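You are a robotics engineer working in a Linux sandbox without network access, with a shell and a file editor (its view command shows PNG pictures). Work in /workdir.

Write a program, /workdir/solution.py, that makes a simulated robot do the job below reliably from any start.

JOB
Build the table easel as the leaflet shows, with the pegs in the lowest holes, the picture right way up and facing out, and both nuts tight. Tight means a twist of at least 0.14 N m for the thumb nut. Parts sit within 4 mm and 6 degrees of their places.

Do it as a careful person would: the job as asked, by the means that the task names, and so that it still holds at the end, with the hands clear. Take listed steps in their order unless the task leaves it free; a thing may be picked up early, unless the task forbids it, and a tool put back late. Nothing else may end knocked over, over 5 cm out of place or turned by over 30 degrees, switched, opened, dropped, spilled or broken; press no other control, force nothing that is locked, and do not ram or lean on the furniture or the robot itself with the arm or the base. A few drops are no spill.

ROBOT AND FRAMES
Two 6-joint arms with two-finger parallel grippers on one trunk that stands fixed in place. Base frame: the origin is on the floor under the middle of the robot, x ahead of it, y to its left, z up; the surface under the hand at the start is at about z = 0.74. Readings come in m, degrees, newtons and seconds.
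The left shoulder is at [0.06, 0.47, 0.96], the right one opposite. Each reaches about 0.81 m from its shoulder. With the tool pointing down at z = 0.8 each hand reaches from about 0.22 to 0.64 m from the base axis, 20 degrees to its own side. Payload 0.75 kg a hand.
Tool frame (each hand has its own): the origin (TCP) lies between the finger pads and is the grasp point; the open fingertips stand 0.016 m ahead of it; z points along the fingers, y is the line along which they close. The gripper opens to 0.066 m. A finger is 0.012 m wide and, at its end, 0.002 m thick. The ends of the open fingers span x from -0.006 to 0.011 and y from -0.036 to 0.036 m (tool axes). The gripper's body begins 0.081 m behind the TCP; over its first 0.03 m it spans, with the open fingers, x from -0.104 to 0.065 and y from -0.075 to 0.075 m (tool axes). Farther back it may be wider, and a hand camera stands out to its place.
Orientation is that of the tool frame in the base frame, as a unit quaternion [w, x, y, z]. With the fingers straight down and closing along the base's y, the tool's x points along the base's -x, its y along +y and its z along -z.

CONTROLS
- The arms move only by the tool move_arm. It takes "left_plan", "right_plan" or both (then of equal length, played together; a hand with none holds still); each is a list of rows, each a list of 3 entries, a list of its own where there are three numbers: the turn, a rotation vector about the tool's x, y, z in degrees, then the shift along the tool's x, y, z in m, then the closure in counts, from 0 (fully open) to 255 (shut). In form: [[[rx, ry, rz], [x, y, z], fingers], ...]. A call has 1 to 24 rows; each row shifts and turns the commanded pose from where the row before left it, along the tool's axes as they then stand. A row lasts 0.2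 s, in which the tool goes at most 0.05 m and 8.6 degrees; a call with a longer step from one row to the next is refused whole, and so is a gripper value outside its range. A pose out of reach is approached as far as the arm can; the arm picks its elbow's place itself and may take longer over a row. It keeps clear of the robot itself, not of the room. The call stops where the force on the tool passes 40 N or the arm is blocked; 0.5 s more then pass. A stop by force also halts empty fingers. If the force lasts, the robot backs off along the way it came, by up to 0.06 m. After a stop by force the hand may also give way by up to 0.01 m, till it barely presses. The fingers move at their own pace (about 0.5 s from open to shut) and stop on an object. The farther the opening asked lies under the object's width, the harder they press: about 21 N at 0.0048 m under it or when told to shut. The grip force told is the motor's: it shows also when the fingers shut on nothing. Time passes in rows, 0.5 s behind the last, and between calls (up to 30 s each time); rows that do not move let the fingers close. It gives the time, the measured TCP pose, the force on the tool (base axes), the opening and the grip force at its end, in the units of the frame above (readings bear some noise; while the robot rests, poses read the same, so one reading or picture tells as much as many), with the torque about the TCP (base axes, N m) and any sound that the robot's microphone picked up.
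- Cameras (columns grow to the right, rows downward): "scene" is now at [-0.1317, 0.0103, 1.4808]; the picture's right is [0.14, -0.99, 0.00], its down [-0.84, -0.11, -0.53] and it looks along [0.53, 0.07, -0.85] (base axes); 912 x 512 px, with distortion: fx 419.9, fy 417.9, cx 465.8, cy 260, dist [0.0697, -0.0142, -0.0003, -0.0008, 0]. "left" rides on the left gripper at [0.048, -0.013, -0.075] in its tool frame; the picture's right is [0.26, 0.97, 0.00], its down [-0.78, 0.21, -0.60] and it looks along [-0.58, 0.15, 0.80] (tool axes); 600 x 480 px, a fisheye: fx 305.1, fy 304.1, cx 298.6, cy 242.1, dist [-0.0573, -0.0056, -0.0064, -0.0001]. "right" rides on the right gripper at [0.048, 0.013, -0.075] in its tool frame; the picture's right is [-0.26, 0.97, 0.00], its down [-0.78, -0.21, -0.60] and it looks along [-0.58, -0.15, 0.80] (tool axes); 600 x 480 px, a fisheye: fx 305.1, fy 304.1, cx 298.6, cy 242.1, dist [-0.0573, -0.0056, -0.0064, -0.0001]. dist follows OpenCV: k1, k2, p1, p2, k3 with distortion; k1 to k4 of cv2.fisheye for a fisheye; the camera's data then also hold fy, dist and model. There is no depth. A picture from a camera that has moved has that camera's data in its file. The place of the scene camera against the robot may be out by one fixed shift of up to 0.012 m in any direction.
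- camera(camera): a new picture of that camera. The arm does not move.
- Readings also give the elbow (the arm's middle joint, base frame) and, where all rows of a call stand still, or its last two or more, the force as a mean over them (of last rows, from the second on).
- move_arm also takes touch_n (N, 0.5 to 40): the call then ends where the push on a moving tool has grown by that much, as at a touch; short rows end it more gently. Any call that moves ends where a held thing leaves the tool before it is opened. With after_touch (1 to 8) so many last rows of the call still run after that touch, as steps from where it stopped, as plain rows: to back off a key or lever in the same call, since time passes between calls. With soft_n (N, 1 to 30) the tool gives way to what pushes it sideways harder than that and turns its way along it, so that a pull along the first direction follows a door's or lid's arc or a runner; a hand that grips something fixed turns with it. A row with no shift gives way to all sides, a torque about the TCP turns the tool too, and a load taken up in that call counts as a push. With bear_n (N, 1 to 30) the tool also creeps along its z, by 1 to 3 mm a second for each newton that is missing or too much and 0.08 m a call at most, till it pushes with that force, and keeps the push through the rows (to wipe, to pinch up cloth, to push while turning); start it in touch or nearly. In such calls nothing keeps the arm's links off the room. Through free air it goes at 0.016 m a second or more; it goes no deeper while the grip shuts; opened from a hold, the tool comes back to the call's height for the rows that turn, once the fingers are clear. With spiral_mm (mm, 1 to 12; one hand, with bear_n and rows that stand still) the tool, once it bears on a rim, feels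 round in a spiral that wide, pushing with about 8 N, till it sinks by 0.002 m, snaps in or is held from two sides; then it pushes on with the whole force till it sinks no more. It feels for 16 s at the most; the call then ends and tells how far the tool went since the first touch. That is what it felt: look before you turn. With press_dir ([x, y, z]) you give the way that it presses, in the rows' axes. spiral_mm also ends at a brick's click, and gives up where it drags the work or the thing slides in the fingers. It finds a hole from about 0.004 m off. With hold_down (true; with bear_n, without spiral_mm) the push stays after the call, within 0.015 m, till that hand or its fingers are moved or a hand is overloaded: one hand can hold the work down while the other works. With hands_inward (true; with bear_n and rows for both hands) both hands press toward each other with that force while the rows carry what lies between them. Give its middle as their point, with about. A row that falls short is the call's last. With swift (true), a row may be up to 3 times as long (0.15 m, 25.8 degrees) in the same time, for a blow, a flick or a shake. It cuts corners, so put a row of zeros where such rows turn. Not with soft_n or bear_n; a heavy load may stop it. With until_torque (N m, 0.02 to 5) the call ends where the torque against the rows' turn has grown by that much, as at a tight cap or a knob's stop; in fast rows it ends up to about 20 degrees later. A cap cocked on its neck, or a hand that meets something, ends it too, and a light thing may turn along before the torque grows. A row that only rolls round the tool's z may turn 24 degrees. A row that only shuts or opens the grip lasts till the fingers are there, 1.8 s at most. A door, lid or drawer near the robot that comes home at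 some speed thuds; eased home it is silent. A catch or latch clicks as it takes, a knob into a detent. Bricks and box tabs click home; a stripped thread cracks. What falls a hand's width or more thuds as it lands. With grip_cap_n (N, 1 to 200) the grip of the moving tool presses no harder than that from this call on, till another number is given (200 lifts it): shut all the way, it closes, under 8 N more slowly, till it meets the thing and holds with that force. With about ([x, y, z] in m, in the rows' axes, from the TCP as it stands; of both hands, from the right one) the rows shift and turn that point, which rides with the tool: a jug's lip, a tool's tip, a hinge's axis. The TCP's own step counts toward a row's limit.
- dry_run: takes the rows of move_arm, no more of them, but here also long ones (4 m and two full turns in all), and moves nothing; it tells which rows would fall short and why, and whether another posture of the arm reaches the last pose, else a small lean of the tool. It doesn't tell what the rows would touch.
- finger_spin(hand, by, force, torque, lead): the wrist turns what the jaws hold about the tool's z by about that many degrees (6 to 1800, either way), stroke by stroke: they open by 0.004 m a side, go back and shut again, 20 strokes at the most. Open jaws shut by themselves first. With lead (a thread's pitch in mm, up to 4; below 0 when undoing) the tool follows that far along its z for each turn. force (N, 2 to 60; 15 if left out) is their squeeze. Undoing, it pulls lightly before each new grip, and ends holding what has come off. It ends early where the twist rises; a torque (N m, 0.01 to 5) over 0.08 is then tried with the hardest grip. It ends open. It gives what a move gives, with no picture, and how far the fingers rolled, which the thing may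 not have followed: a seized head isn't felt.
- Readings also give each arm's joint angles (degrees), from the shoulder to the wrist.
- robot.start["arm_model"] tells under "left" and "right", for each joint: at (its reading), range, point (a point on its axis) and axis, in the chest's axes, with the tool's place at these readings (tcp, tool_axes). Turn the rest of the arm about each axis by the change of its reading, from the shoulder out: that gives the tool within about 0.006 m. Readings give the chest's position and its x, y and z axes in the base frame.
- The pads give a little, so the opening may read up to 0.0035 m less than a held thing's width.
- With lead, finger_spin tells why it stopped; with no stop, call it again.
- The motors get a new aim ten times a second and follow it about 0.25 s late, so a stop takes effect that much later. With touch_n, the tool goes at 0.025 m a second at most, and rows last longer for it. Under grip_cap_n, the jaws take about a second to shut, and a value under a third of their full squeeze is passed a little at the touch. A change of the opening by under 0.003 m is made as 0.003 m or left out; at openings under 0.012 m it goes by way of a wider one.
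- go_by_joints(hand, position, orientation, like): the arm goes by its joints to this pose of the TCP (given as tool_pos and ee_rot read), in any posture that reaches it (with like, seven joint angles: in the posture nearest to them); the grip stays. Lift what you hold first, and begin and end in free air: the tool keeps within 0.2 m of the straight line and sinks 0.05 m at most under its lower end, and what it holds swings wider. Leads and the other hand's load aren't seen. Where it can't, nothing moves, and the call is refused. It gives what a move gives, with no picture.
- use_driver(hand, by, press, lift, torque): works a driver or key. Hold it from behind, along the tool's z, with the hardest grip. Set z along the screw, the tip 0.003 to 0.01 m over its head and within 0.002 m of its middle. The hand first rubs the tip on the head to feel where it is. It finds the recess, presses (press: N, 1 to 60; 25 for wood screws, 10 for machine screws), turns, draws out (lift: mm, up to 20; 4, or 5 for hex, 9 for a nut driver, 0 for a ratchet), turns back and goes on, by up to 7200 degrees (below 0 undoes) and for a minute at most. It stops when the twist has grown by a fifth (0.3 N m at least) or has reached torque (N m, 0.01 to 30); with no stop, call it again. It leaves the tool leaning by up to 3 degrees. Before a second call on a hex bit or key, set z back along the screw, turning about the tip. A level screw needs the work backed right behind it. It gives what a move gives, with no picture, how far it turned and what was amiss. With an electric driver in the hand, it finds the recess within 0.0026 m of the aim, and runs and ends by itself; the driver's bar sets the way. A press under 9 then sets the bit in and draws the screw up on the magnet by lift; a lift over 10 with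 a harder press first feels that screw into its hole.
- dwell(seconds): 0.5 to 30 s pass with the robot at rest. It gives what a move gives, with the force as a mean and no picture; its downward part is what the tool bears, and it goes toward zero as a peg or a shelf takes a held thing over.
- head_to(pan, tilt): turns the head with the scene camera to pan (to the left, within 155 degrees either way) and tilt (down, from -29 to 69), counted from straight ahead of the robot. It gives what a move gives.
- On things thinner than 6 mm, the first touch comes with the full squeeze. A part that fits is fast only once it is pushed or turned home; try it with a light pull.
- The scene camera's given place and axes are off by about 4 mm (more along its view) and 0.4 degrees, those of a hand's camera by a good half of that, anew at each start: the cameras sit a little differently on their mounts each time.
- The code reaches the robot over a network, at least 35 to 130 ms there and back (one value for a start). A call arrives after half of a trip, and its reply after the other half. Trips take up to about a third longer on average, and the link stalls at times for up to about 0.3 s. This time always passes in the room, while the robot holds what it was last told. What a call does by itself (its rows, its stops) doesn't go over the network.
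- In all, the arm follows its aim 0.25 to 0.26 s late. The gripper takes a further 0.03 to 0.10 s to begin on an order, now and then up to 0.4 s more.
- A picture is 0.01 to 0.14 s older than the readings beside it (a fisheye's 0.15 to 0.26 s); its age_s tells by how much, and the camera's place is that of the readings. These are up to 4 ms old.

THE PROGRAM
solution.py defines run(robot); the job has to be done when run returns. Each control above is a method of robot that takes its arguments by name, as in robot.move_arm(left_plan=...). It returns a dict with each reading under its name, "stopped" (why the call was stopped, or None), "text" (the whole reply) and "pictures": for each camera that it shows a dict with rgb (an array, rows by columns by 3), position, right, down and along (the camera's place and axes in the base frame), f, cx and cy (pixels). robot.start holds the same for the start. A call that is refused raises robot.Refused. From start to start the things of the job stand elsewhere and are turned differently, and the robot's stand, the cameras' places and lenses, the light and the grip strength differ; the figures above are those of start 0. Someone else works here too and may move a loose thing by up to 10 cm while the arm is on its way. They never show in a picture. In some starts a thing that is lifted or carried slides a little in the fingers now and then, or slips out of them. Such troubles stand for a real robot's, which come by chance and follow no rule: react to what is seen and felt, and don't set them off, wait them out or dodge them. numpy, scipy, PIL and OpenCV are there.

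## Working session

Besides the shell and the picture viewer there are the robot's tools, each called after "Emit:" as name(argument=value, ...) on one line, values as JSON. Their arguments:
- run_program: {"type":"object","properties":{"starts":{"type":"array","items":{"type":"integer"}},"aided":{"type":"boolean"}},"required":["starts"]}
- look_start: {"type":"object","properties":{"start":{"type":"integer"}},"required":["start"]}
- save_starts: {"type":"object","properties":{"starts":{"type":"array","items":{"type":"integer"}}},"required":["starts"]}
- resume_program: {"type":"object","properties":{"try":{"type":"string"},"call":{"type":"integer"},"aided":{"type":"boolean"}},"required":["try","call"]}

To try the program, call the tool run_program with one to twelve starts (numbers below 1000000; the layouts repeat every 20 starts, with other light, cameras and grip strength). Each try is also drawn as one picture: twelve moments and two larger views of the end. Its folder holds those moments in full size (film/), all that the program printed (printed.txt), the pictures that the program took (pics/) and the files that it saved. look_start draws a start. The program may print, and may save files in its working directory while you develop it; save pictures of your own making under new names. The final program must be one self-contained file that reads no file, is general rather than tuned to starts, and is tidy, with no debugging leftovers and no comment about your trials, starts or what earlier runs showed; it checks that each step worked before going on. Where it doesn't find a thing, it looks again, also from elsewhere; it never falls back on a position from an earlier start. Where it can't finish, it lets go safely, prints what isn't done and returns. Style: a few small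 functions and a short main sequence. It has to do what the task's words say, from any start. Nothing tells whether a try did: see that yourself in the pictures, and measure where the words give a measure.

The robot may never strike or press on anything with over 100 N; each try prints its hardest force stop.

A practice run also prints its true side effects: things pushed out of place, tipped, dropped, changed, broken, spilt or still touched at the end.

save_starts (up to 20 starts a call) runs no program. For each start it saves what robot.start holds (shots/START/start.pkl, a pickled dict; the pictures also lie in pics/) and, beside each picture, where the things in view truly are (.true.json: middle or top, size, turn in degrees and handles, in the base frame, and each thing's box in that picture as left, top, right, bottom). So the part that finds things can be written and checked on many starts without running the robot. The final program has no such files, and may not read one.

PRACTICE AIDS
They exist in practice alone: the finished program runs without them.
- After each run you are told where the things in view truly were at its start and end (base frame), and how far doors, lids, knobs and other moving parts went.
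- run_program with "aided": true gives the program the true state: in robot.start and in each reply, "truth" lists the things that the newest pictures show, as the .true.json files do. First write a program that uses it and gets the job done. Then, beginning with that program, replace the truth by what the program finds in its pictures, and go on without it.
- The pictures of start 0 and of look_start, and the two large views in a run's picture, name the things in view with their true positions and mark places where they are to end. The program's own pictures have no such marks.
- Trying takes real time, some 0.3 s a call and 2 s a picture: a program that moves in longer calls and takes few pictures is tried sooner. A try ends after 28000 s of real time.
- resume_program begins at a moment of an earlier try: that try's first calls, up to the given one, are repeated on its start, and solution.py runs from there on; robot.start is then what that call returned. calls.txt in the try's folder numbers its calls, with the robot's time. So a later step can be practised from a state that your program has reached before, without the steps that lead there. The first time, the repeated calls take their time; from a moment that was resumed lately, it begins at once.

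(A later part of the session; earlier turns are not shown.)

```bash
cd /workdir/src; cat h_hand.py i_fit.py
```

```text
# ---------------------------------------------------------------- handling

SHIFTED, SLID, SLIPPED = (1.5, 1.5, 1.5, 2, 2, 2), (1.2, 0.1, 1.2, 0.3, 2.5, 0.3), (0.5, 0.1, 0.5, 0.3, 1.2, 0.3)


def sight(cell, arms, part, sigma, *others):
    """Looks at a part that may have moved by about sigma, on the table or in the fingers, and gives the others' shares."""
    frame = cell.holder.clasp if cell.holder and cell.holder.held is part else part
    *shares, own = cell.look(arms, *others, ([part], [(frame, sigma)]))
    if own < (0.4 if part.shape is PEG else 0.55):
        raise Trouble("it is not where it was")
    return shares


def way_back(arm, T, width):
    """The shift in the tool's frame, straight back or aslant, that best gets the hand clear from this pose."""
    obstacles = arm.cell.obstacles(arm)

    def room(shift):
        postures = [arm.solve(T @ pose(shift * share)) for share in (0.3, 0.6, 1)]
        if any(q is None for q in postures):
            return -np.inf
        *near, far = (obstacles.gap(arm.body(q, width)) for q in postures)
        return 3 * min(*near, 4) + min(far, 16) + min(slack(postures[-1]), 4) - abs(shift[0]) / 30

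    return max((at(turn(Y * angle), -Z * length) for length in (35, 48) for angle in range(-45, 46, 15)), key=room)


def pick(cell, arm, part, grasp, force):
    """Grips a part, from where it lies or from the other hand, and lifts it."""
    giver, obstacles = cell.holder, cell.obstacles(arm, part)
    way = way_out(obstacles, part)
    opening = max(np.minimum(OPEN, grasp.width + np.arange(8, 22, 2)),
                  key=lambda w: min(obstacles.gap(arm.grasper(part.T @ grasp.T, w)), (w - grasp.width) / 2))
    arm.grip(opening)
    back = way_back(arm, part.T @ grasp.T, opening)
    arm.travel(arm.solve(part.T @ grasp.T @ pose(back)))
    for share, sigma in ((0.45, SLID if giver else SHIFTED), (0, SLIPPED if giver else 0.4)):
        sight(cell, [arm, giver] if giver else [arm], part, sigma)
        arm.settle(part.T @ grasp.T @ pose(back * share), PAD, 1 + 2 * share)
    if norm(at(inv(part.T @ grasp.T) @ arm.hand.T, PAD) - PAD) > 4:
        raise Trouble("the fingers do not get at it")
    arm.rest()
    arm.grip(0, force)
    if abs(arm.width + 1.5 - grasp.width) > 4:
        raise Trouble("the fingers missed it")
    arm.hold(part, grasp.T)
    if giver:
        giver.held = None
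        withdraw(giver)
    else:
        cell.taken_from = part.T
        arm.slide(pose(way) @ arm.hand.T, 5)
    sight(cell, [arm], part, SLID)


def withdraw(arm, margin=12):
    arm.grip(min(OPEN, arm.width + margin))
    arm.slide(arm.hand.T @ pose(way_back(arm, arm.hand.T, arm.width)))


def put_down(cell, arm):
    """Lays the held part back where it lay, or else on a free spot of the board, as level as the grip allows."""
    part, (shape, load) = arm.held, arm.load
    obstacles, places, options = cell.obstacles(arm, part), [(pose(Z) @ cell.taken_from @ S, 0) for S in ALIKE[shape]], []
    for (spin, _), _ in product(RESTS[shape], range(1500)):
        tilt = rng.normal(size=3) * rng.choice((0, 0, 10, 30)) * (shape is not CANVAS)
        T = pose(rng.uniform((-140, -380, 0), (140, 380, 0)), Z * rng.uniform(0, 360)) @ turn(tilt) @ turn(spin)
        places.append((cell.board.T @ pose(Z * (1.5 - at(T, shape.corners)[:, 2].min())) @ T, 1 + norm(tilt) / 5))
    for T, cost in places:
        postures = [arm.solve(pose(Z * height) @ T @ inv(load)) for height in (0, 20, 40)]
        if all(q is not None for q in postures):
            room = obstacles.gap(arm.body(postures[0], arm.width + 12))
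            if room > 2 and (not cost or obstacles.gap([(shape, pose(Z * 25) @ T)]) > 23):
                options.append((cost + 10 / room + 10 / (min(map(slack, postures)) + 1), T))
    if not options:
        raise Trouble("it cannot be put down")
    T = min(options, key=lambda option: option[0])[1]
    arm.travel(arm.solve(pose(Z * 40) @ T @ inv(load)))
    sight(cell, [arm], part, SLIPPED)
    arm.settle(pose(Z * 15) @ T @ inv(arm.load[1]), PAD, 1.5)
    arm.slide(T @ inv(arm.load[1]), 4)
    arm.rest()
    part.lay(cell.board, inv(cell.board.T) @ part.T, SHIFTED)
    arm.held = None
    withdraw(arm)


def fetch(cell, part, goal, way, force):
    """Gets the part into a hand that can bring it to its goal, and gives that arm."""
    _, legs, meeting_place = plan(cell, part, goal, way)
    (arm, grasp), (last, last_grasp) = legs[0], legs[-1]
    log('plan',names(cell)[part],_,[(a.name,at(g.T,PAD).round(),g.T[:3,2].round(1)) for a,g in legs])
    cell.park(cell.other(arm))
    if not arm.held:
        pick(cell, arm, part, grasp, force)
    if last is not arm:
        arm.travel(arm.solve(meeting_place @ inv(arm.load[1])))
        pick(cell, last, part, last_grasp, force)
        cell.park(arm)
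    return last


def knowledge(view, body, point, radius, scene):
    """What a view tells about the position of the body's edges near the point, as an information matrix."""
    k = view.edges([body], scene).get(body, np.zeros(0, int))
    k = k[norm(at(body.T, body.shape.points[k]) - point, axis=1) < radius]
    _, normals, slope, _ = view.predict(body, k)
    rows = np.einsum("ni,nij->nj", normals, slope[..., :3])
    return rows.T @ rows * min(1, 30 / (len(k) + 1))


def watch(cell, arm, groups, point, radius, tools):
    """Brings the other arm's camera to where it best adds to this arm's, clear of the tool poses to come."""
    helper, own = cell.other(arm), View(cell.lenses[arm.name], arm.eye, arm.bulk)
    swept = [p for T in tools if arm.solve(T) is not None for p in arm.body(arm.solve(T), OPEN, arm.load)]
    known = [0.3 * np.eye(3) + sum(knowledge(own, b, point, radius, cell.scene) for b in group) / 2 for group in groups]
    choice = cell.viewpoints(helper, point, (100 + radius / 2, 260 + radius), cell.obstacles(helper, also=swept), 20, 50)
    ranked = sorted(choice, key=lambda c: sum(np.trace(inv(info + sum(knowledge(c[1], b, point, radius, cell.scene) for b in group)))
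                                              for info, group in zip(known, groups)))
    helper.grip(OPEN)
    helper.visit([q for q, _ in ranked])


def behold(cell, groups, point, radius):
    """Brings the cameras of the empty hands to where they best show these groups of bodies near the point."""
    for arm in sorted(cell.arms, key=lambda arm: -norm(arm.mount[:3, 3] - point)):
        if not cell.other(arm).held:
            watch(cell, arm, groups, point, radius, [])


# ---------------------------------------------------------------- putting parts in their places

Seat = namedtuple("Seat", "bearer pose entry partners radius")
NUDGED, ROCKED = (1, 1, 0, 0, 0, 0.5), (0, 0, 0.05, 0.15, 0.2, 0.2)
PLAY = {UPRIGHT: (0.05, 0.05, 0.1, 0.15, 0.12, 0.3), PEG: (0.1, 0.1, 0.4, 0.6, 0.6, 0), NUT: (0.15, 0.15, 0.2, 0.2, 0.2, 0),
        POT: (0.2, 0.2, 0.1, 0.2, 0.2, 0), LEDGE: (0.3, 0.3, 0.15, 0.1, 0.4, 0.15), CANVAS: (0.5, 0.4, 0.15, 0.1, 0.3, 0.2),
        CLAMP: (0.4, 0.5, 0.15, 0.1, 0.4, 0.2), RAIL: (0.4, 0.6, 0.1, 0.1, 0.3, 0.3)}
CREEPS = {PEG: 2, NUT: 2, CANVAS: 1}


def between(cell, height, ahead=0):
    """The pose midway between the uprights at this height over their feet."""
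    right, left = (at(upright.T, Z * height) for upright in cell.uprights)
    return aimed((left + right) / 2, sum(upright.T[:3, 2] for upright in cell.uprights), left - right) @ pose(-X * ahead)


def stir(cell, arms, part, sigma):
    """Looks at a part and at the easel, which it may have pushed about. The fitted parts move within their play,
    and some creep along one axis."""
    cell.stand.forget(0.85)
    for other in cell.easel:
        other.forget([1 if axis == CREEPS.get(other.shape) else 0.9 for axis in range(6)])
    doubts = [(other, PLAY[other.shape]) for other in cell.easel if other is not part]
    posts = [([other], [(other, play)]) for other, play in doubts if other.shape is UPRIGHT]
    rest = [(other, play) for other, play in doubts if other.shape is not UPRIGHT]
    groups = [([cell.base], [(cell.base, NUDGED)])] + [([other for other, _ in rest], rest + [(cell.stand, ROCKED)])] * bool(rest)
    if sight(cell, arms, part, sigma, *groups, *posts)[0] < 0.45:
        raise Trouble("the base is not where it was")


class Fitting:
    """A held part on the way to its seat. The part may pivot in the fingers; the hand keeps its attitude."""

    def __init__(self, cell, arm, part, seat):
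        self.cell, self.arm, self.part, self.seat = cell, arm, part, seat
        grasp, goal = Grasp(inv(arm.load[1]), arm.width, 0), seat.pose(0)
        _, S = best_turn(arm, cell.obstacles(None, part), part.shape, grasp, goal, goal[:3, 2] * (seat.entry + 15))
        if S is None:
            raise Trouble("a part is held so that it cannot be put in")
        part.nominal = part.nominal @ inv(S)
        self.attitude, self.tip = inv(arm.load[1]), Z * part.shape.corners[:, 2].min()

    @property
    def height(self):
        return (inv(self.seat.pose(0)) @ self.part.T)[2, 3]

    def miss(self, point):
        """How far this point of the part lies beside its way."""
        return (at(inv(self.seat.pose(self.height)) @ self.part.T, point) - point) * (1, 1, 0)

    def tool(self, height, point, bias=FLAT):
        """The tool's pose at which this point of the part is on its way, at that height."""
        T = self.seat.pose(height) @ self.attitude
        return pose(at(self.seat.pose(height), point + bias) - at(T @ self.arm.load[1], point)) @ T

    def move(self, height, point, bias=FLAT):
        self.arm.nudge(self.tool(height, point, bias), at(self.arm.load[1], point))

    def look(self):
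        stir(self.cell, self.cell.arms, self.part, SLIPPED)
        log('   seen %.1f'%self.height,self.miss(self.tip)[:2],spin_of(inv(self.seat.pose(0))@self.part.T),'base',six(inv(self.cell.board.T)@self.cell.base.T)[[0,1,5]])

    def line_up(self, height, within):
        """Hovers before the seat, with the part turned straight if there is room for that."""
        arm, old, self.attitude = self.arm, self.attitude, inv(self.arm.load[1])
        obstacles = self.cell.obstacles(arm, self.part)
        postures = [arm.solve(self.tool(h, self.tip)) for h in (height, 0)]
        if any(q is None or obstacles.gap(arm.body(q, arm.width)[:3]) < 5 for q in postures):
            self.attitude = old
        arm.settle(self.tool(height, self.tip), at(arm.load[1], self.tip), within)

    def approach(self):
        arm, seat = self.arm, self.seat
        arm.travel(arm.solve(self.tool(seat.entry + 15, self.tip)))
        watch(self.cell, arm, ([self.part], seat.partners), seat.pose(seat.entry)[:3, 3], seat.radius,
              [self.tool(h, self.tip) @ pose(-Z * back) for h in (seat.entry, seat.entry / 2, 0) for back in (0, 35)])
        self.look()
        self.line_up(seat.entry + 5, 2)
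        self.look()

    def enter(self):
        """Sets the part against the opening till it goes in."""
        entry = self.seat.entry
        for _ in range(12):
            self.line_up(entry + 2.5, 1)
            bias = FLAT
            for _ in range(4):
                log('   at %.1f'%self.height,self.miss(self.tip)[:2])
                self.move(min(self.height, entry) - 5, self.tip, bias)
                log('   fk %.1f'%self.height,self.miss(self.tip)[:2])
                bias = np.clip(bias - 0.5 * self.miss(self.tip), -2, 2)
                self.look()
                if self.height < entry - min(3.5, entry / 4):
                    return
                if norm(self.miss(self.tip)) > 1.8:
                    break
            self.move(entry + 3, self.tip)
        raise Trouble("a part does not go in")

    def push_home(self):
        """Slides the part on, in long steps while it runs and short ones while it binds."""
        step, stalls, bias = 6, 0, FLAT
        while self.height > 1 + stalls / 2:
            before, clasp = self.height, at(inv(self.part.T) @ self.arm.clasp.T, FLAT)
            self.move(max(before - step, -3), clasp, bias)
            log('   fk %.1f'%self.height,self.miss(clasp)[:2])
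            bias = np.clip(0.7 * bias - 0.5 * self.miss(clasp), -2, 2)
            self.look()
            runs = before - self.height > 0.5 * min(step, before)
            step, stalls = (min(2 * step, 45), 0) if runs else (6, stalls + 1)
            if stalls > 5:
                raise Trouble("a part binds")

    def back_out(self):
        if self.arm.width > 4:
            way = self.seat.pose(0)[:3, 2] * (self.seat.entry + 15 - self.height)
            self.arm.slide(pose(way) @ self.arm.hand.T, 5)

    def release(self):
        snap(self.cell,'in')
        T, self.arm.held = self.part.T, None
        self.part.put(self.seat.bearer, inv(self.seat.bearer.T) @ T, 0.3)
        self.arm.rest()
        withdraw(self.arm, 9)
        stir(self.cell, self.cell.arms, self.part, 1)
        self.part.rebase()
        log('final %.1f'%self.height,self.miss(self.tip),spin_of(inv(self.seat.pose(0))@self.part.T),'base',six(inv(self.cell.board.T)@self.cell.base.T))


def seats(cell):
    """Where each part belongs, in the leaflet's order. A seat's pose is a function of the height over it."""
    def on(parent, T):
        return lambda height: parent.T @ T @ pose(Z * height)

    def across(level, entry, partners, ahead=0):
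        return Seat(cell.stand, lambda height: between(cell, level + height, ahead), entry or STUD_TIP - level, partners, 95)

    base, uprights, ledge = cell.base, cell.uprights, PEG_HOLE + 7.6
    return {
        cell.pot: Seat(base, on(base, pose((-80, 0, 7.2))), 13.5, [base], 45),
        **{upright: Seat(cell.stand, on(base, BEAM @ pose((0, y, -MORTISE_DEPTH))), MORTISE_DEPTH, [base], 40)
           for upright, y in zip(uprights, (-60, 60))},
        **{peg: Seat(upright, on(upright, pose((-8, 0, PEG_HOLE), -Y * 90)), 25, [upright], 45)
           for peg, upright in zip(cell.pegs, uprights)},
        cell.ledge: across(ledge, None, uprights),
        cell.canvas: across(ledge + 16, 9, [cell.ledge], 18),
        cell.clamp: across(ledge + 16 + 127, None, uprights),
        cell.rail: across(SHOULDER, None, uprights),
        **{nut: Seat(upright, on(upright, pose(Z * (SHOULDER + 12))), STUD_TIP - SHOULDER - 12, [upright], 30)
           for nut, upright in zip(cell.nuts, uprights)},
    }


def offset(cell, part):
    """A part's pose in the frame of its seat."""
    return inv(seats(cell)[part].pose(0)) @ part.T


def seated(cell, part):
    """Whether a part is in its seat. A nut may still be high on its stud, and what can be pushed home a little off."""
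    T, room = offset(cell, part), {NUT: (3, 3, 8.5), PEG: (3, 3, 12), CANVAS: (6, 12, 4)}.get(part.shape, 4)
    return part in cell.easel and (abs(T[:3, 3]) < room).all() and T[2, 2] > np.cos(12 * RAD)


def mount(cell, part):
    seat = seats(cell)[part]
    goal = seat.pose(0)
    arm = fetch(cell, part, goal, goal[:3, 2] * (seat.entry + 15), 10 if part.shape is POT else 200)
    snap(cell,'held')
    fitting = Fitting(cell, arm, part, seat)
    fitting.approach()
    if part.shape is PEG:
        arm.grip(0, 5)
    try:
        fitting.enter()
        if part.shape is not NUT:
            fitting.push_home()
    except Trouble:
        fitting.back_out()
        raise
    fitting.release()
    if not seated(cell, part):
        raise Trouble("it does not sit right")
```

```bash
cd /workdir/src; cat j_nut.py k_main.py; cd ../dev; cat build.py hooks.py s4.py ed.py lib.py tr.sh
```

```text
# ---------------------------------------------------------------- truing up

def pusher(cell, part, spot, way):
    """The arm and the tool pose, in the frame of the part's seat, with the most room to push at this spot."""
    seat, obstacles, options = seats(cell)[part].pose(0), cell.obstacles(None, part), []
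    for arm, _ in product(cell.arms, range(900)):
        T = aimed(spot, rng.normal(way, 0.3), rng.normal(size=3)) @ pose(-PAD)
        skew = abs(T[:3, 0] @ way)
        postures = [arm.solve(seat @ pose(way * distance) @ T) for distance in (-35, 2)]
        if T[:3, 2] @ way > 0.6 and skew < 0.4 and all(q is not None for q in postures):
            body = arm.body(postures[1], 0)
            room = min(obstacles.gap(body), obstacles.gap(body[:3]) / 4, *(slack(q) / 2 for q in postures))
            options.append((room - 2 * skew, arm, pose(-way * 5 * skew) @ T))
    room, arm, T = max(options, key=lambda option: option[0], default=(0, None, None))
    log('shove',names(cell)[part],room,arm and (arm.name,T[:3,2],T[:3,0]))
    if room < 0.3:
        raise Trouble("it cannot be pushed to its place")
    return arm, T


def shove(cell, part, spot, way):
    """Pushes a part along way with shut fingertips, till they stand where this spot of it belongs."""
    seat, (arm, T) = seats(cell)[part], pusher(cell, part, spot, way)

    def tool(distance):
        return seat.pose(0) @ pose(way * distance) @ T

    cell.park(cell.other(arm))
    arm.grip(0)
    arm.travel(arm.solve(tool(-35)))
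    watch(cell, arm, [seat.partners], at(seat.pose(0), spot), 60, [tool(-35), tool(0)])
    for distance in (-18, -10, -4, 0, 1.5, 3, 5, 7):
        stir(cell, cell.arms, part, 0.3 + 1.5 * np.r_[abs(way), FLAT])
        reached = (at(inv(tool(0) @ inv(T)) @ arm.hand.T, PAD) - at(T, PAD)) @ way
        log('  reached %.1f'%reached,offset(cell,part)[:3,3],'base',six(inv(cell.board.T)@cell.base.T)[[0,1,5]])
        if reached > -1:
            break
        arm.nudge(tool(distance), PAD)
    part.put(part.parent, inv(part.parent.T) @ part.T @ pose(-way * (offset(cell, part)[:3, 3] @ way)), 0.5)
    arm.slide(tool(-35))
    if reached < -2.5:
        raise Trouble("it does not go home")


def true_up(cell):
    """Pushes back the pegs and the canvas, which creep when the easel is rocked."""
    for peg in cell.pegs:
        shove(cell, peg, np.array([-4.5, 0, 18]), -Z)
    aside = offset(cell, cell.canvas)[1, 3]
    if abs(aside) > 2:
        shove(cell, cell.canvas, np.array([0, 89 * np.sign(aside), 35]), -Y * np.sign(aside))


# ---------------------------------------------------------------- tightening

TWISTS = pinches([Z * 12], Y, -Z, range(24, 73, 6), 27.5, 5.5)
NOTCH, TIGHT = 5, 0.18


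def widest_swing(cell, nut):
    """The arm that can swing farthest round the nut, and its tool poses in the nut's frame, clockwise."""
    obstacles, swings = cell.obstacles(None, nut), []

    def free(arm, T):
        postures = [arm.solve(nut.T @ pose(Z * height) @ T) for height in (4, -7)]
        return all(q is not None and slack(q) > 4.5 for q in postures) and obstacles.gap(arm.body(postures[1], 42)[:3]) > 8

    for arm, grasp in product(cell.arms, TWISTS):
        flagged = [(free(arm, T), T) for T in (turn(-Z * angle) @ grasp.T for angle in range(0, 360, NOTCH))]
        swings += [(arm, [T for _, T in run][:25]) for ok, run in groupby(flagged * 2, key=lambda f: f[0]) if ok]
    arm, swing = max(swings, key=lambda swing: len(swing[1]), default=(None, []))
    if len(swing) < 5:
        raise Trouble("there is no room to turn it")
    return arm, swing


def sweep(arm, nut, swing):
    """Goes through the swing, bearing down a little. Gives the twist that is read at its end."""
    arm.follow([nut.T @ pose(-Z * min(1, k / 3)) @ T for k, T in enumerate(swing[1:], 1)])
    return arm.torque @ nut.T[:3, 2]


def stroke(cell, arm, nut, swing, force):
    """Swings back, grips the nut, turns it and lets go. Gives the twist."""
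    nearest = np.argmin([norm(spin_of(inv(nut.T @ T) @ arm.hand.T)) for T in swing])
    arm.follow([nut.T @ T for T in swing[nearest::-1]])
    stir(cell, [arm], nut, PLAY[NUT])
    arm.settle(nut.T @ swing[0], PAD, 1.2)
    e0=(inv(nut.T)@arm.hand.T@inv(swing[0]))[:3,3]
    arm.rest()
    arm.grip(0, force)
    if not 22 < arm.width < 30:
        raise Trouble("the fingers missed it")
    twist = sweep(arm, nut, swing)
    log('stroke',force,'w %.1f'%arm.width,'err',e0,(inv(nut.T)@arm.hand.T@inv(swing[-1]))[:3,3],'twist %.2f'%twist,arm.squeeze,'h %.2f'%offset(cell,nut)[2,3],'base',six(inv(cell.board.T)@cell.base.T)[[0,1,5]])
    arm.rest()
    arm.grip(42)
    return twist


def tighten(cell, nut):
    """Runs a nut down with a light grip, then tightens it with short, hard strokes."""
    arm, swing = widest_swing(cell, nut)
    cell.park(cell.other(arm))
    arm.grip(42)
    arm.travel(arm.solve(nut.T @ swing[0] @ pose(-Z * 25)))
    stir(cell, [arm], nut, PLAY[NUT])
    arm.settle(nut.T @ swing[0], PAD, 2)
    idle = [sweep(arm, nut, swing)]
    log('swing',arm.name,len(swing),idle)
    for _ in range(4500 // (NOTCH * len(swing))):
        twist = stroke(cell, arm, nut, swing, 8)
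        if offset(cell, nut)[2, 3] > 1.5:
            idle.append(twist)
        elif twist - np.median(idle) > 0.06:
            snap(cell,'seated',(swing,))
            if any(stroke(cell, arm, nut, swing[-7:], 200) - np.median(idle) > TIGHT for _ in range(2)):
                return withdraw(arm, 0)
    raise Trouble("it does not get tight")


# ---------------------------------------------------------------- the job

NAMES = {POT: "the pot", UPRIGHT: "an upright", PEG: "a peg", LEDGE: "the ledge", CANVAS: "the canvas",
         CLAMP: "the clamp bar", RAIL: "the head rail", NUT: "a thumb nut"}


def clear_hands(cell):
    """Takes the empty hands away; a hand that has lost its part is empty, too."""
    for arm in cell.arms:
        if arm.held and arm.width < 4:
            arm.held.put(cell.board, inv(cell.board.T) @ arm.held.T, 0)
            cell.scene.remove(arm.held)
            arm.held = None
        if not arm.held and cell.obstacles(arm).gap(arm.body(arm.q, arm.width)) < 10:
            with suppress(Trouble):
                withdraw(arm, 12 + 20 * (arm.width < 4))
        arm.anchor()
        if not arm.held:
            with suppress(Trouble):
                cell.park(arm)


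def found_at(cell, part, parent, T):
    """Whether a close look from two sides shows the part near this pose."""
    part.put(parent, inv(parent.T) @ T, 0)
    cell.scene = [other for other in cell.scene if other is not part] + [part]
    behold(cell, [[part]], at(T, part.shape.middle), 100)
    return cell.look(cell.arms, ([part], [(part, SHIFTED)]))[0] > 0.68


def recover(cell, part, attempt):
    """After trouble: finds the easel and the part anew, and every other time puts a held part down."""
    clear_hands(cell)
    refit([cell.view()], [cell.base] + cell.easel, cell.scene, [(cell.base, (6, 6, 0, 0, 0, 2))])
    last, seat, arm = part.T, seats(cell)[part], cell.holder
    if arm:
        behold(cell, [[part]], at(last, part.shape.middle), 100)
        sight(cell, cell.arms, part, SLID)
        cell.park(cell.other(arm))
        if attempt % 2:
            return
        put_down(cell, arm)
        last = part.T
    places = [(part.parent, last)] * (part in cell.scene)
    if norm(offset(cell, part)[:2, 3]) < 12:
        places.append((seat.bearer, seat.pose(6 * (part.shape is NUT))))
    if not any(found_at(cell, part, *place) for place in places):
        part.put(cell.board, inv(cell.board.T) @ last, 0)
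        seek(cell, part, at(inv(cell.board.T) @ last, part.shape.middle) + rng.normal(size=3) * 15 * (attempt - 1), 140)


def install(cell, part):
    """Puts a part in its place, in several attempts if need be."""
    for attempt in range(7):
        try:
            if attempt:
                recover(cell, part, attempt)
            if not seated(cell, part):
                mount(cell, part)
            snap(cell,names(cell)[part])
            if part.shape is NUT:
                tighten(cell, part)
            return
        except Trouble as trouble:
            print(f"Trouble with {NAMES[part.shape]}: {trouble}.")
            log('TROUBLE',trouble); snap(cell,'trouble')
    raise Trouble(f"{NAMES[part.shape]} and what follows it")
"usage: build.py steps.py [snapshot]"
import sys,glob,base64
src=''.join(open(f).read() for f in sorted(glob.glob('/workdir/src/[a-y]_*.py')))
st=base64.b64encode(open(glob.glob(sys.argv[2])[0],'rb').read()).decode() if len(sys.argv)>2 else ''
open('/workdir/solution.py','w').write(src+open('/workdir/dev/dbg.py').read()+open('/workdir/dev/hooks.py').read()+open(sys.argv[1]).read()+'\nSTATE=%r\n'%st)
print(len(st),glob.glob(sys.argv[2]) if st else '')
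import io
TRUTH=[]; CALLS=[0]; MOVES=[]; NOW=[0]; CELL=[None]; SHOTS=[0]; QUIET=[False]
class Spy:
    def __init__(s,robot): s.robot=robot; s.start=robot.start; s.Refused=robot.Refused; s.last=robot.start
    def __getattr__(s,name):
        def call(**kw):
            r=getattr(s.robot,name)(**kw); CALLS[0]+=1; NOW[0]=r.get('t',NOW[0])
            if 'truth' in r and name=='camera': TRUTH.append((CALLS[0],NOW[0],kw['camera'],r['truth']))
            if name!='camera':
                s.last=r
                ex=[x for x in r['text'].split('\n') if not x.startswith(('hardest press','stops so far','left_','right_','chest','head','t:','left joints','right joints'))]
                if ex or r['stopped']: log('!!',r['stopped'],ex)
            return r
        return call
LOGF=[]
def log(*a):
    if not LOGF: LOGF.append(open('log.txt','a') if RUN[0] else None)
    print('[%d %.0fs]'%(CALLS[0],NOW[0]),*a,flush=True,file=LOGF[0])
    if RUN[0] and a and str(a[0]).startswith(('=====','!!','done','pegs')): print('[%d %.0fs]'%(CALLS[0],NOW[0]),*a[:2],flush=True)
RUN=[False]
class P(pickle.Pickler):
    def persistent_id(s,o):
        if isinstance(o,Spy): return 'ROBOT'
        if isinstance(o,Shape) or (isinstance(o,type) and o.__module__==Frame.__module__):
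            for k,v in globals().items():
                if v is o: return k
                if k in('FINGERS','KNUCKLES') and o in v: return '%s[%d]'%(k,v.index(o))
def dumps(x): f=io.BytesIO(); P(f).dump(x); return f.getvalue()
def loads(b,robot=None):
    class U(pickle.Unpickler):
        def persistent_load(s,k): return robot if k=='ROBOT' else eval(k,globals())
    return U(io.BytesIO(b)).load()
def snap(c,tag='',extra=None):
    keep=c.lenses,getattr(c,'views',None); c.views=[]
    c.lenses={k:{**p,'rgb':np.zeros(p['rgb'].shape,np.uint8)} for k,p in c.lenses.items()}
    open(('pre_%04d.pkl'%CALLS[0]) if tag=='pre' else 'snap_%d%s.pkl'%(CALLS[0],tag and '_'+tag),'wb').write(zlib.compress(dumps((c,Frame.every,Frame.error,Frame.cov.astype(np.float32) if tag=='pre' else Frame.cov,CALLS[0],extra)),1)); c.lenses,c.views=keep
def restore(b,robot=None):
    c,Frame.every,Frame.error,Frame.cov,CALLS[0],extra=loads(zlib.decompress(b),robot); CELL[0]=c; c.extra=extra; Frame.cov=Frame.cov.astype(float)
    for a in c.arms: a.__dict__.setdefault('strained',False)
    return c
def bare(v):
    w=View(v.picture,v.eye,v.blockers); w.fixed=v.fixed; return w
def hook():
    global fit
    look0,fit0,drive0=Cell.look,fit,Arm.drive
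    def look(c,arms,*first):
        for a in arms: a.rest()
        if SAVE: snap(c,'pre',(arms,first))
        r=look0(c,arms,*first); n=names(c)
        log('look',[a.name[0] for a in arms],' '.join('%s %.2f'%('+'.join(n[b] for b in g[0]) if len(g[0])<3 else 'easel',v) for g,v in zip(first,r)))
        cv2.imwrite('look_%04d.jpg'%CALLS[0],np.hstack([overlay(v,c.scene,c.scene,1.5) for v in c.views]),[cv2.IMWRITE_JPEG_QUALITY,85])
        return r
    def drive(a,path,learn=False,**kw):
        q0=a.q; drive0(a,path,learn,**kw); MOVES.append((a.name,q0,np.array(path[-3:]),inverse(inv(a.mount)@a.aim),a.q,learn,bool(a.held)))
    Cell.look,Arm.drive=look,drive
SAVE=True
def state(a,T=None,tag=''):
    r=a.cell.robot.last; e='' if T is None else six(inv(T)@a.hand.T)
    log(tag,a.name[0],'err',e,'q',a.q.round(),'F',r[a.name+'_contact_force'],'w %.1f'%a.width)
def run(robot):
    import traceback
    RUN[0]=True; hook(); robot=Spy(robot)
    if STATE: c=restore(base64.b64decode(STATE),robot); c.note(robot.start) if 'left_tool_pos' in robot.start else 0
    else: c=CELL[0]=Cell(robot)
    try: steps(c)
    except Exception: print(traceback.format_exc()[-900:])
    snap(c,'end'); pickle.dump(MOVES,open('moves.pkl','wb')); pickle.dump(TRUTH,open('truth.pkl','wb'))
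import resource,os
def offs(c): return 'pegs %.1f %.1f'%tuple(offset(c,p)[2,3] for p in c.pegs),'canvas',six(offset(c,c.canvas))[:3],'base',six(inv(c.board.T)@c.base.T)[[0,1,5]]
def steps(c):
    global stroke
    log('begin',{k:v for k,v in os.environ.items() if 'THREAD' in k},cv2.getNumThreads())
    stroke0=stroke; n=[0]
    def stroke(cell,arm,*a):
        r=stroke0(cell,arm,*a); n[0]+=1
        if n[0]%4==0: cell.robot.camera(camera=cell.other(arm).name)
        return r
    if not STATE: survey(c); snap(c,'survey')
    for part in list(seats(c))[:LAST]:
        log('=====',names(c)[part],time.ctime(),'cpu %.0f'%time.process_time(),'rss %.0f'%(resource.getrusage(0).ru_maxrss/1e3))
        if not (STATE and part.shape is not NUT and seated(c,part)): install(c,part)
    if LAST>10:
        snap(c,'tight')
        for a in c.arms: c.park(a)
        behold(c,[c.pegs[:1],c.pegs[1:],[c.canvas]],between(c,PEG_HOLE,20)[:3,3],100); stir(c,c.arms,c.canvas,1); log(*offs(c))
        true_up(c); log(*offs(c))
    for a in c.arms: c.park(a)
    log('done',time.ctime())
LAST=11
def sub(f,a,b,n=1):
    f='/workdir/src/'+[x for x in __import__('os').listdir('/workdir/src') if x.startswith(f+'_')][0]
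    s=open(f).read(); assert s.count(a)>=1,(f,a); open(f,'w').write(s.replace(a,b) if n==0 else s.replace(a,b,n))
def redo(f,start,end,new):
    f='/workdir/src/'+[x for x in __import__('os').listdir('/workdir/src') if x.startswith(f+'_')][0]
    s=open(f).read(); i=s.index(start); j=s.index(end,i+1) if end else len(s); open(f,'w').write(s[:i]+new+s[j:])
import glob,pickle,sys,json,time,os
for f in sorted(glob.glob('/workdir/src/[a-y]_*.py'))+['/workdir/dev/dbg.py','/workdir/dev/hooks.py']: exec(compile(open(f).read(),f,'exec'))
from tools import grid
def load(p): return restore(open(sorted(glob.glob('/workdir/runs/'+p))[-1],'rb').read())

from tools import loadpic
def pics(run):
    "call number -> picture file"
    d='/workdir/runs/'+run; cams=[int(l.split()[0]) for l in open(d+'/calls.txt') if 'camera' in l]
    fs=sorted(glob.glob(d+'/pics/*.png'),key=lambda f:int(f.split('/')[-1].split('_')[0])); fs=[f for f in fs if not f.split('/')[-1].startswith('000_')]
    return dict(zip(cams[-len(fs):],fs[-len(cams):]))
def viewof(c,f):
    n=f.split('_')[-1][:-4]; arm={'left':c.left,'right':c.right}.get(n)
    return View(loadpic(f),arm.eye if arm else c.head,c.left.bulk+c.right.bulk+[a.stalk for a in c.arms if a is not arm]+[c.platform])
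def lastviews(run,c):
    P=pics(run); k=CALLS[0]; out=[]
    while k in P: out.insert(0,viewof(c,P[k])); k-=1
    return out
#!/bin/bash
# tr.sh RUN before after : context of troubles
grep -v "    at \|    fk \|locate" /workdir/runs/$1/log.txt | grep -B$2 -A$3 -m${4:-9} TROUBLE | cut -c1-${W:-170}
```

```bash
cd /workdir/dev; cat z13.py; echo ------; cat z14.py; echo ------; cat z3.py; echo -----; cat dbg.py; echo ----; cat pegset.py; ls ../runs | tail -30; df -h /workdir | tail -1
```

```text
from pegset import *
out=[]
def truepeg(T,call,k):
    for c_,t,cam,tr in sorted(T,key=lambda e:abs(e[0]-call)):
        ups=sorted([x for x in tr if x['name']=='easel upright'],key=lambda x:x['centre'][1])
        if len(ups)<2: continue
        a,b=(np.array(u['centre'][:2]) for u in ups); y=(b-a)/np.linalg.norm(b-a); x=np.array([y[1],-y[0]])
        for p in tr:
            d=np.array(p['centre'][:2])-(a,b)[k]
            if p['name']=='ledge peg' and abs(d@y)<0.006: return -(d@x)*1000-16
for s in (0,1,2,5,7,13,14,17):
    run='026_start%d'%s; T=pickle.load(open('/workdir/runs/%s/truth.pkl'%run,'rb'))
    k1=int(glob.glob('/workdir/runs/%s/snap_*_tight.pkl'%run)[0].split('_')[-2])
    pres=sorted(p for p in (int(f[-8:-4]) for f in glob.glob('/workdir/runs/%s/pre_*.pkl'%run)) if p>k1)
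    for k0 in pres[:2]:
        c,views,groups=pre(run,k0)
        for p in c.pegs: p.shape=PEG
        for g in groups:
            if g[0][0].shape is not PEG: refit(views,[b for b in g[0] if b.shape is not PEG],c.scene,g[1])
        line_=''
        for k,p in enumerate(c.pegs):
            p.put(p.parent,inv(p.parent.T)@seats(c)[p].pose(6)@turn(Y*-3),0)
            sh=refit(views,[p],c.scene,[(p,(0.3,0.3,5,1,1,0))])
            line_+=' | true %.1f est %.1f sd %.1f share %.2f n %s'%(truepeg(T,k0,k),offset(c,p)[2,3],sigma(p)[2],sh,[len(v.edges([p],c.scene).get(p,())) for v in views])
            if k==0:
                for v in views:
                    u=np.clip(v.project(at(p.T,Z*9)[None])[0],50,v.size-50).astype(int); o=overlay(v,c.pegs+c.uprights,c.scene,2.2)[::-1,::-1]
                    out.append(np.ascontiguousarray((255*(o[int((u[1]-50)*2.2):,int((u[0]-50)*2.2):][:220,:220][::-1,::-1]/255.)**.7).astype(np.uint8)))
        print(s,k0,line_)
cv2.imwrite('/workdir/v/a.png',grid(out,8))
------
from pegset import *
out=[]
for s in (0,1,2,3,5,7,13,14,15,17):
    run='026_start%d'%s
    k1=int(glob.glob('/workdir/runs/%s/snap_*_survey.pkl'%run)[0].split('_')[-2])
    pres=sorted(p for p in (int(f[-8:-4]) for f in glob.glob('/workdir/runs/%s/pre_*.pkl'%run)) if p<k1)
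    best=None
    for k0 in pres[-4:]:
        c,views,groups=pre(run,k0); v=views[0]
        for g in groups: refit(views,g[0],c.scene,g[1])
        fit(views,c.scene,c.scene)
        pts=box([-7.6],np.arange(89,-89,-1.),np.arange(127,0,-1.)); P_=at(c.canvas.T,pts)
        ok=v.shows(P_,[(b.shape,b.T) for b in c.scene])
        im=cv2.remap(v.picture['rgb'][:,:,::-1].copy(),v.project(P_).reshape(178,127,2).transpose(1,0,2).astype(np.float32).copy(),None,cv2.INTER_LINEAR)
        out.append(im*ok.reshape(178,127).T[...,None])
cv2.imwrite('/workdir/v/a.png',grid(out,8))
------
import pickle,sys,numpy as np,re
run=sys.argv[1]
T=pickle.load(open('/workdir/runs/%s/truth.pkl'%run,'rb'))
L=[l for l in open('/workdir/runs/%s/log.txt'%run) if re.search('stroke|swing',l)]
def nuts(call,after):
    for c,t,cam,tr in (T if after else T[::-1]):
        if (c>call if after else c<call):
            n=sorted([x for x in tr if x['name']=='thumb nut' and x['centre'][2]>1],key=lambda x:x['centre'][1])
            if n: return n
for i,l in enumerate(L):
    if 'swing' in l: side=0 if 'right' in l else -1; print(l.strip()[:60]); continue
    h=float(re.search(r' h (\S+)',l)[1]); call=int(l[1:].split()[0])
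    if h<0.9 or ' 200 ' in l:
        a,b=nuts(call,0),nuts(call,1)
        print('  ',re.sub(r'err \[.*?\]','',l.strip())[:130],'| turn',b and round((a[side]['yaw']-b[side]['yaw']+90)%360-90),b and b[side]['centre'][2])
if len(sys.argv)>2: print(nuts(99999,0))
-----
import pickle, time, base64, zlib
np.set_printoptions(precision=2,suppress=True,linewidth=220)
def reset(): Frame.every,Frame.error,Frame.cov=[],np.zeros(0),np.zeros((0,0))
def overlay(view,bodies,scene,s=2,crop=None):
    im=cv2.resize(np.ascontiguousarray(view.picture['rgb'][:,:,::-1]),None,fx=s,fy=s,interpolation=cv2.INTER_CUBIC)
    for b,k in view.edges(bodies,scene).items():
        px,n,_,_=view.predict(b,k); m,c=view.nearest_edges(px,n,2); lit=m*0+1
        for u,ok,l in zip(px,(abs(m)<1)&(c>0),lit): cv2.circle(im,tuple(int(x) for x in np.round(((u+.5)*s-.5)*4)),3,(255,60,0) if ok else (0,0,255) if l else (0,200,0),-1,cv2.LINE_AA,2)
    return im[::-1,::-1] if view.picture.get('model')=='fisheye' else im
def names(c):
    d={c.board:'board',c.base:'base',c.clamp:'clamp',c.canvas:'canvas',c.ledge:'ledge',c.rail:'rail',c.pot:'pot'}
    for k in (0,1):
        d.update({c.uprights[k]:'up%d'%k,c.pegs[k]:'peg%d'%k,c.nuts[k]:'nut%d'%k})
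        for a in c.arms: d[a.jaws[k]]=a.name[0]+'f%d'%k
    return d
def tell(c,r): n=names(c); return ' '.join('%s %.2f/%d'%(n[b],*v) for b,v in r.items() if v[1])
def six(T): return np.r_[T[:3,3],spin_of(T)]
def sigma(f): return np.sqrt(np.diag(Frame.cov)[f.slot])
----
from lib import *
import re
def looks(run,a,b,pat=None):
    "looks between two marks of the log: (end call, pre call, line)"
    txt=open('/workdir/runs/%s/log.txt'%run).read(); i=txt.find('===== '+a); j=txt.find('===== '+b) if b else -1
    if i<0: return []
    pres=sorted(int(f[-8:-4]) for f in glob.glob('/workdir/runs/%s/pre_*.pkl'%run))
    return [(int(m[1]),max(p for p in pres if p<int(m[1])),m[0]) for m in re.finditer(r'\[(\d+) \d+s\] look.*',txt[i:j if j>0 else None]) if not pat or re.search(pat,m[0])]
PIC={}
def pre(run,k0):
    c=restore(open('/workdir/runs/%s/pre_%04d.pkl'%(run,k0),'rb').read()); arms,groups=c.extra
    P_=PIC.get(run) or PIC.setdefault(run,pics(run))
    return c,[viewof(c,P_[k0+1+j]) for j in range(len(arms))],groups
017_start5
018_start5
019_start5
020_start5
021_start5
022_start5
023_start5
024_start0
024_start3
025_start13
025_start15
025_start17
025_start18
025_start2
025_start7
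025_start8
025_start9
026_start0
026_start1
026_start13
026_start14
026_start15
026_start17
026_start2
026_start3
026_start5
026_start7
027_start0
028_start0
029_start0
/dev/vda        252G  4.6G   77G   6% /
```

```bash
cd /workdir/dev; for s in 0 2 7 13 14; do echo == $s; python z3.py 026_start$s | cut -c1-200; done
```

```text
== 0
[756 1289s] swing right 25 [np.float64(0.15309882110825435)]
   [1003 1715s] stroke 8 w 25.8  [ 0.2   0.03 -4.53] twist 0.22 7.8 h 0.53 base [29.77 -0.09 -0.21] | turn 105 1.029
   [1017 1739s] stroke 8 w 26.1  [ 0.67 -0.06 -4.41] twist 0.16 7.2 h 0.35 base [29.83 -0.14 -0.18] | turn 48 1.029
   [1030 1761s] stroke 8 w 26.1  [ 0.62 -0.39 -4.31] twist 0.27 7.7 h 0.25 base [29.82 -0.1  -0.22] | turn 33 1.029
   [1044 1777s] stroke 200 w 26.1  [ 1.01 -0.21 -2.04] twist 0.47 20.6 h 0.16 base [29.07 -0.08  0.1 ] | turn 1 1.03
[1110 1891s] swing left 25 [np.float64(0.08068883589060735)]
   [1399 2383s] stroke 200 w 25.5  [ 0.6  -0.83 -2.12] twist 0.26 20.7 h 0.71 base [30.65 -0.64 -0.1 ] | turn 0 1.029
   [1407 2392s] stroke 200 w 25.5  [ 0.56  0.04 -1.18] twist 0.20 21.1 h 0.64 base [30.71 -0.41 -0.14] | turn 0 1.029
[1450 2480s] swing left 25 [np.float64(0.07026200295354486)]
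   [1463 2503s] stroke 8 w 25.5  [-2.26 -4.48 -1.89] twist 0.14 7.9 h 0.56 base [35.58  9.09  4.14] | turn 0 1.029
   [1472 2514s] stroke 200 w 26.7  [ 0.57 -0.75 -2.05] twist 0.14 21.4 h 0.52 base [34.96 10.55  4.03] | turn 2 1.029
   [1483 2527s] stroke 200 w 27.0  [ 0.36 -1.91 -2.09] twist 0.16 20.8 h 0.53 base [35.04 10.71  4.03] | turn 2 1.029
   [1499 2551s] stroke 8 w 10.1  [-2.77 -3.72 -2.94] twist 0.03 3.5 h 0.53 base [35.68  9.38  4.19] | turn -4 1.029
[1533 2621s] swing left 25 [np.float64(0.08847693961072031)]
   [1542 2640s] stroke 8 w 26.1  [-1.9  -3.81 -3.05] twist 0.13 5.6 h 0.32 base [41.01 19.94  8.66] | turn 0 1.029
   [1557 2665s] stroke 8 w 18.3  [-2.82 -4.87 -2.89] twist 0.15 7.8 h 0.44 base [40.84 19.95  8.64] | turn -1 1.029
   [1571 2681s] stroke 200 w 26.7  [ 0.45 -1.05 -1.97] twist 0.38 20.7 h 0.38 base [43.83 28.59 11.26] | turn 15 1.029
== 2
[814 1295s] swing right 25 [np.float64(0.08093241606314346)]
   [1063 1723s] stroke 8 w 27.6  [ 1.89 -0.62 -4.79] twist 0.16 6.7 h 0.77 base [32.74 -2.4   0.53] | turn 35 1.03
   [1076 1745s] stroke 8 w 26.8  [ 3.08 -0.59 -4.54] twist 0.14 6.0 h 0.54 base [32.75 -2.3   0.44] | turn 0 1.029
   [1090 1767s] stroke 8 w 19.4  [ 5.81 -4.78 -3.85] twist 0.14 5.7 h 0.32 base [32.91 -2.45  0.48] | turn 1 1.029
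   [1102 1788s] stroke 8 w 25.6  [ 0.51 -0.11 -4.62] twist 0.20 5.6 h 0.33 base [31.24 -3.67 -0.22] | turn 22 1.029
   [1112 1800s] stroke 200 w 25.1  [ 1.42 -0.75 -1.08] twist 0.39 33.2 h 0.34 base [30.72 -3.29  0.22] | turn 1 1.03
[1183 1911s] swing left 25 [np.float64(0.12209854386406631)]
   [1405 2296s] stroke 8 w 27.4  [ 0.52 -0.19 -2.14] twist 0.12 9.2 h 0.77 base [32.36 -4.13 -0.68] | turn 120 1.03
   [1416 2317s] stroke 8 w 25.6  [-0.44 -0.56 -3.68] twist 0.17 8.6 h 0.40 base [32.22 -3.89 -0.72] | turn 105 1.029
   [1427 2338s] stroke 8 w 27.7  [ 0.74 -0.41 -7.24] twist 0.25 8.1 h 0.15 base [31.99 -3.78 -0.67] | turn 20 1.029
   [1439 2350s] stroke 200 w 25.3  [ 1.69 -0.34 -1.22] twist 0.76 33.4 h -0.13 base [31.67 -3.08 -0.38] | turn 22 1.029
== 7
[855 1282s] swing right 23 [np.float64(0.12153546765016579)]
   [1117 1692s] stroke 8 w 25.8  [-1.03  2.87 -4.44] twist 0.20 8.4 h 0.55 base [36.72 -3.28 -0.2 ] | turn 90 1.03
   [1133 1715s] stroke 8 w 25.5  [ 2.62 -1.66 -2.98] twist 0.20 9.1 h 0.35 base [37.14 -3.07 -0.15] | turn 90 1.029
   [1148 1737s] stroke 8 w 25.5  [ 1.76 -2.81 -4.26] twist 0.23 6.3 h -0.07 base [37.16 -3.88 -0.  ] | turn 30 1.029
   [1158 1748s] stroke 200 w 25.1  [-0.51  1.54 -0.52] twist 0.54 33.1 h -0.01 base [37.16 -4.25  0.15] | turn 13 1.029
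[1233 1871s] swing left 16 [np.float64(0.14512981040273112)]
   [1561 2342s] stroke 8 w 25.5  [ 1.34 -0.96 -0.28] twist 0.18 7.7 h 0.78 base [38.44 -1.98  0.  ] | turn 61 1.03
   [1573 2359s] stroke 8 w 27.4  [ 1.1  -0.41 -3.44] twist 0.27 8.6 h 0.67 base [38.42 -1.9   0.1 ] | turn 74 1.03
   [1584 2371s] stroke 200 w 26.6  [ 1.37  0.42 -1.11] twist 0.19 32.9 h 0.63 base [37.69 -1.85  0.46] | turn 30 1.03
   [1596 2382s] stroke 200 w 25.1  [ 0.59 -0.91 -0.37] twist 0.15 33.4 h 0.52 base [37.34 -2.18  0.29] | turn 29 1.03
   [1605 2397s] stroke 8 w 27.4  [1.28 0.43 0.25] twist 0.18 8.9 h 0.34 base [37.58 -2.3   0.51] | turn 75 1.03
   [1615 2413s] stroke 8 w 25.8  [ 0.65  0.49 -1.94] twist 0.22 6.5 h 0.22 base [37.88 -2.2   0.3 ] | turn 61 1.029
   [1628 2431s] stroke 8 w 27.0  [ 0.41  0.58 -2.82] twist -0.05 6.6 h -0.01 base [37.77 -2.19  0.17] | turn 56 1.029
   [1638 2447s] stroke 8 w 25.8  [-1.8  -3.86 -5.06] twist 0.07 6.2 h -0.21 base [37.77 -1.99  0.24] | turn 4 1.029
   [1652 2466s] stroke 8 w 25.5  [-2.09 -4.12 -4.83] twist 0.24 5.7 h -0.28 base [37.64 -1.84  0.16] | turn 2 1.03
   [1661 2482s] stroke 8 w 27.4  [ 1.7  -0.56 -3.45] twist 0.25 5.9 h -0.27 base [37.18 -0.62  0.42] | turn 0 1.029
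   [1671 2491s] stroke 200 w 25.8  [ 1.5  -0.05 -0.13] twist 0.67 33.1 h -0.20 base [37.03 -1.24  0.46] | turn 22 1.029
== 13
[866 1402s] swing right 23 [np.float64(0.1604833235955309)]
   [1100 1804s] stroke 8 w 27.5  [-0.24  0.45 -1.5 ] twist 0.22 7.5 h 0.64 base [32.53 -0.78  0.25] | turn 107 1.03
   [1112 1824s] stroke 8 w 27.5  [  1.98  -0.13 -14.63] twist 0.25 8.2 h 0.30 base [32.99 -1.36  0.25] | turn 109 1.029
[1147 1893s] swing right 23 [np.float64(0.13359470029614712)
   [1160 1914s] stroke 8 w 26.2  [ 1.52 -2.32 -2.14] twist 0.21 6.1 h 0.04 base [31.82 -1.37  0.02] | turn 26 1.029
   [1170 1925s] stroke 200 w 25.4  [-0.37  0.05 -1.83] twist 0.61 27.5 h -0.08 base [32.12 -1.41  0.29] | turn 18 1.029
[1273 2062s] swing left 15 [np.float64(0.14292340195337921)]
   [1617 2563s] stroke 8 w 27.5  [ 1.05 -0.07 -1.28] twist 0.16 8.4 h 0.79 base [33.67 -0.81 -0.45] | turn 69 1.03
   [1630 2581s] stroke 8 w 25.7  [ 1.71 -0.22 -5.26] twist 0.11 6.1 h 0.50 base [33.7  -1.01 -0.29] | turn 65 1.03
   [1640 2597s] stroke 8 w 27.5  [ 1.5  -0.31 -1.86] twist 0.16 7.6 h 0.29 base [33.84 -2.24 -0.5 ] | turn 68 1.03
   [1654 2616s] stroke 8 w 25.7  [ 0.92 -0.08 -1.93] twist 0.15 5.8 h 0.17 base [33.75 -2.1  -0.45] | turn 67 1.03
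   [1666 2634s] stroke 8 w 27.5  [ 1.2   0.23 -0.94] twist 0.24 8.3 h 0.03 base [33.6  -0.82 -0.43] | turn 69 1.029
   [1676 2644s] stroke 200 w 25.1  [ 0.67 -1.03 -0.41] twist 0.28 28.3 h -0.04 base [33.74 -1.21 -0.2 ] | turn 22 1.029
   [1683 2653s] stroke 200 w 25.7  [ 0.22 -1.84 -0.79] twist -0.00 28.2 h -0.09 base [33.48 -1.26 -0.11] | turn 5 1.029
   [1693 2669s] stroke 8 w 25.1  [-2.58 -5.34 -1.68] twist 0.19 6.0 h -0.10 base [33.75 -1.11 -0.31] | turn 1 1.029
   [1707 2688s] stroke 8 w 26.7  [ 1.32 -2.35 -5.26] twist 0.27 9.1 h -0.13 base [34.5  -1.49 -0.35] | turn 29 1.029
   [1721 2702s] stroke 200 w 25.9  [ 0.47 -3.26 -1.02] twist 0.53 27.9 h -0.21 base [34.04 -1.08 -0.1 ] | turn 0 1.029
== 14
[939 1487s] swing right 23 [np.float64(0.18765649448610824)]
   [1182 1888s] stroke 8 w 27.5  [-0.14  1.32 -1.65] twist 0.11 6.8 h 0.79 base [45.52  1.33  2.88] | turn 108 1.03
   [1196 1910s] stroke 8 w 26.2  [ 0.89  0.42 -1.49] twist 0.21 7.9 h 0.55 base [45.6   1.18  3.03] | turn 114 1.03
   [1209 1931s] stroke 8 w 26.0  [ 0.49 -0.98 -1.74] twist 0.18 7.0 h 0.19 base [45.59  1.15  3.04] | turn 93 1.029
   [1220 1951s] stroke 8 w 26.5  [ 3.04 -1.22 -4.6 ] twist 0.19 8.0 h -0.04 base [45.72  0.79  3.15] | turn 30 1.029
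   [1232 1973s] stroke 8 w 26.7  [ 3.47 -0.85 -3.78] twist 0.27 7.9 h -0.07 base [45.29  1.2   2.78] | turn 1 1.03
   [1244 1986s] stroke 200 w 25.5  [ 1.96  0.54 -0.21] twist 0.61 25.6 h -0.04 base [45.25  0.92  2.33] | turn 12 1.029
[1310 2092s] swing left 25 [np.float64(0.14389970018801904)]
   [1592 2560s] stroke 200 w 25.3  [ 1.05 -1.25 -1.11] twist 0.51 26.1 h 0.61 base [46.01  0.01  3.35] | turn 16 1.029
```

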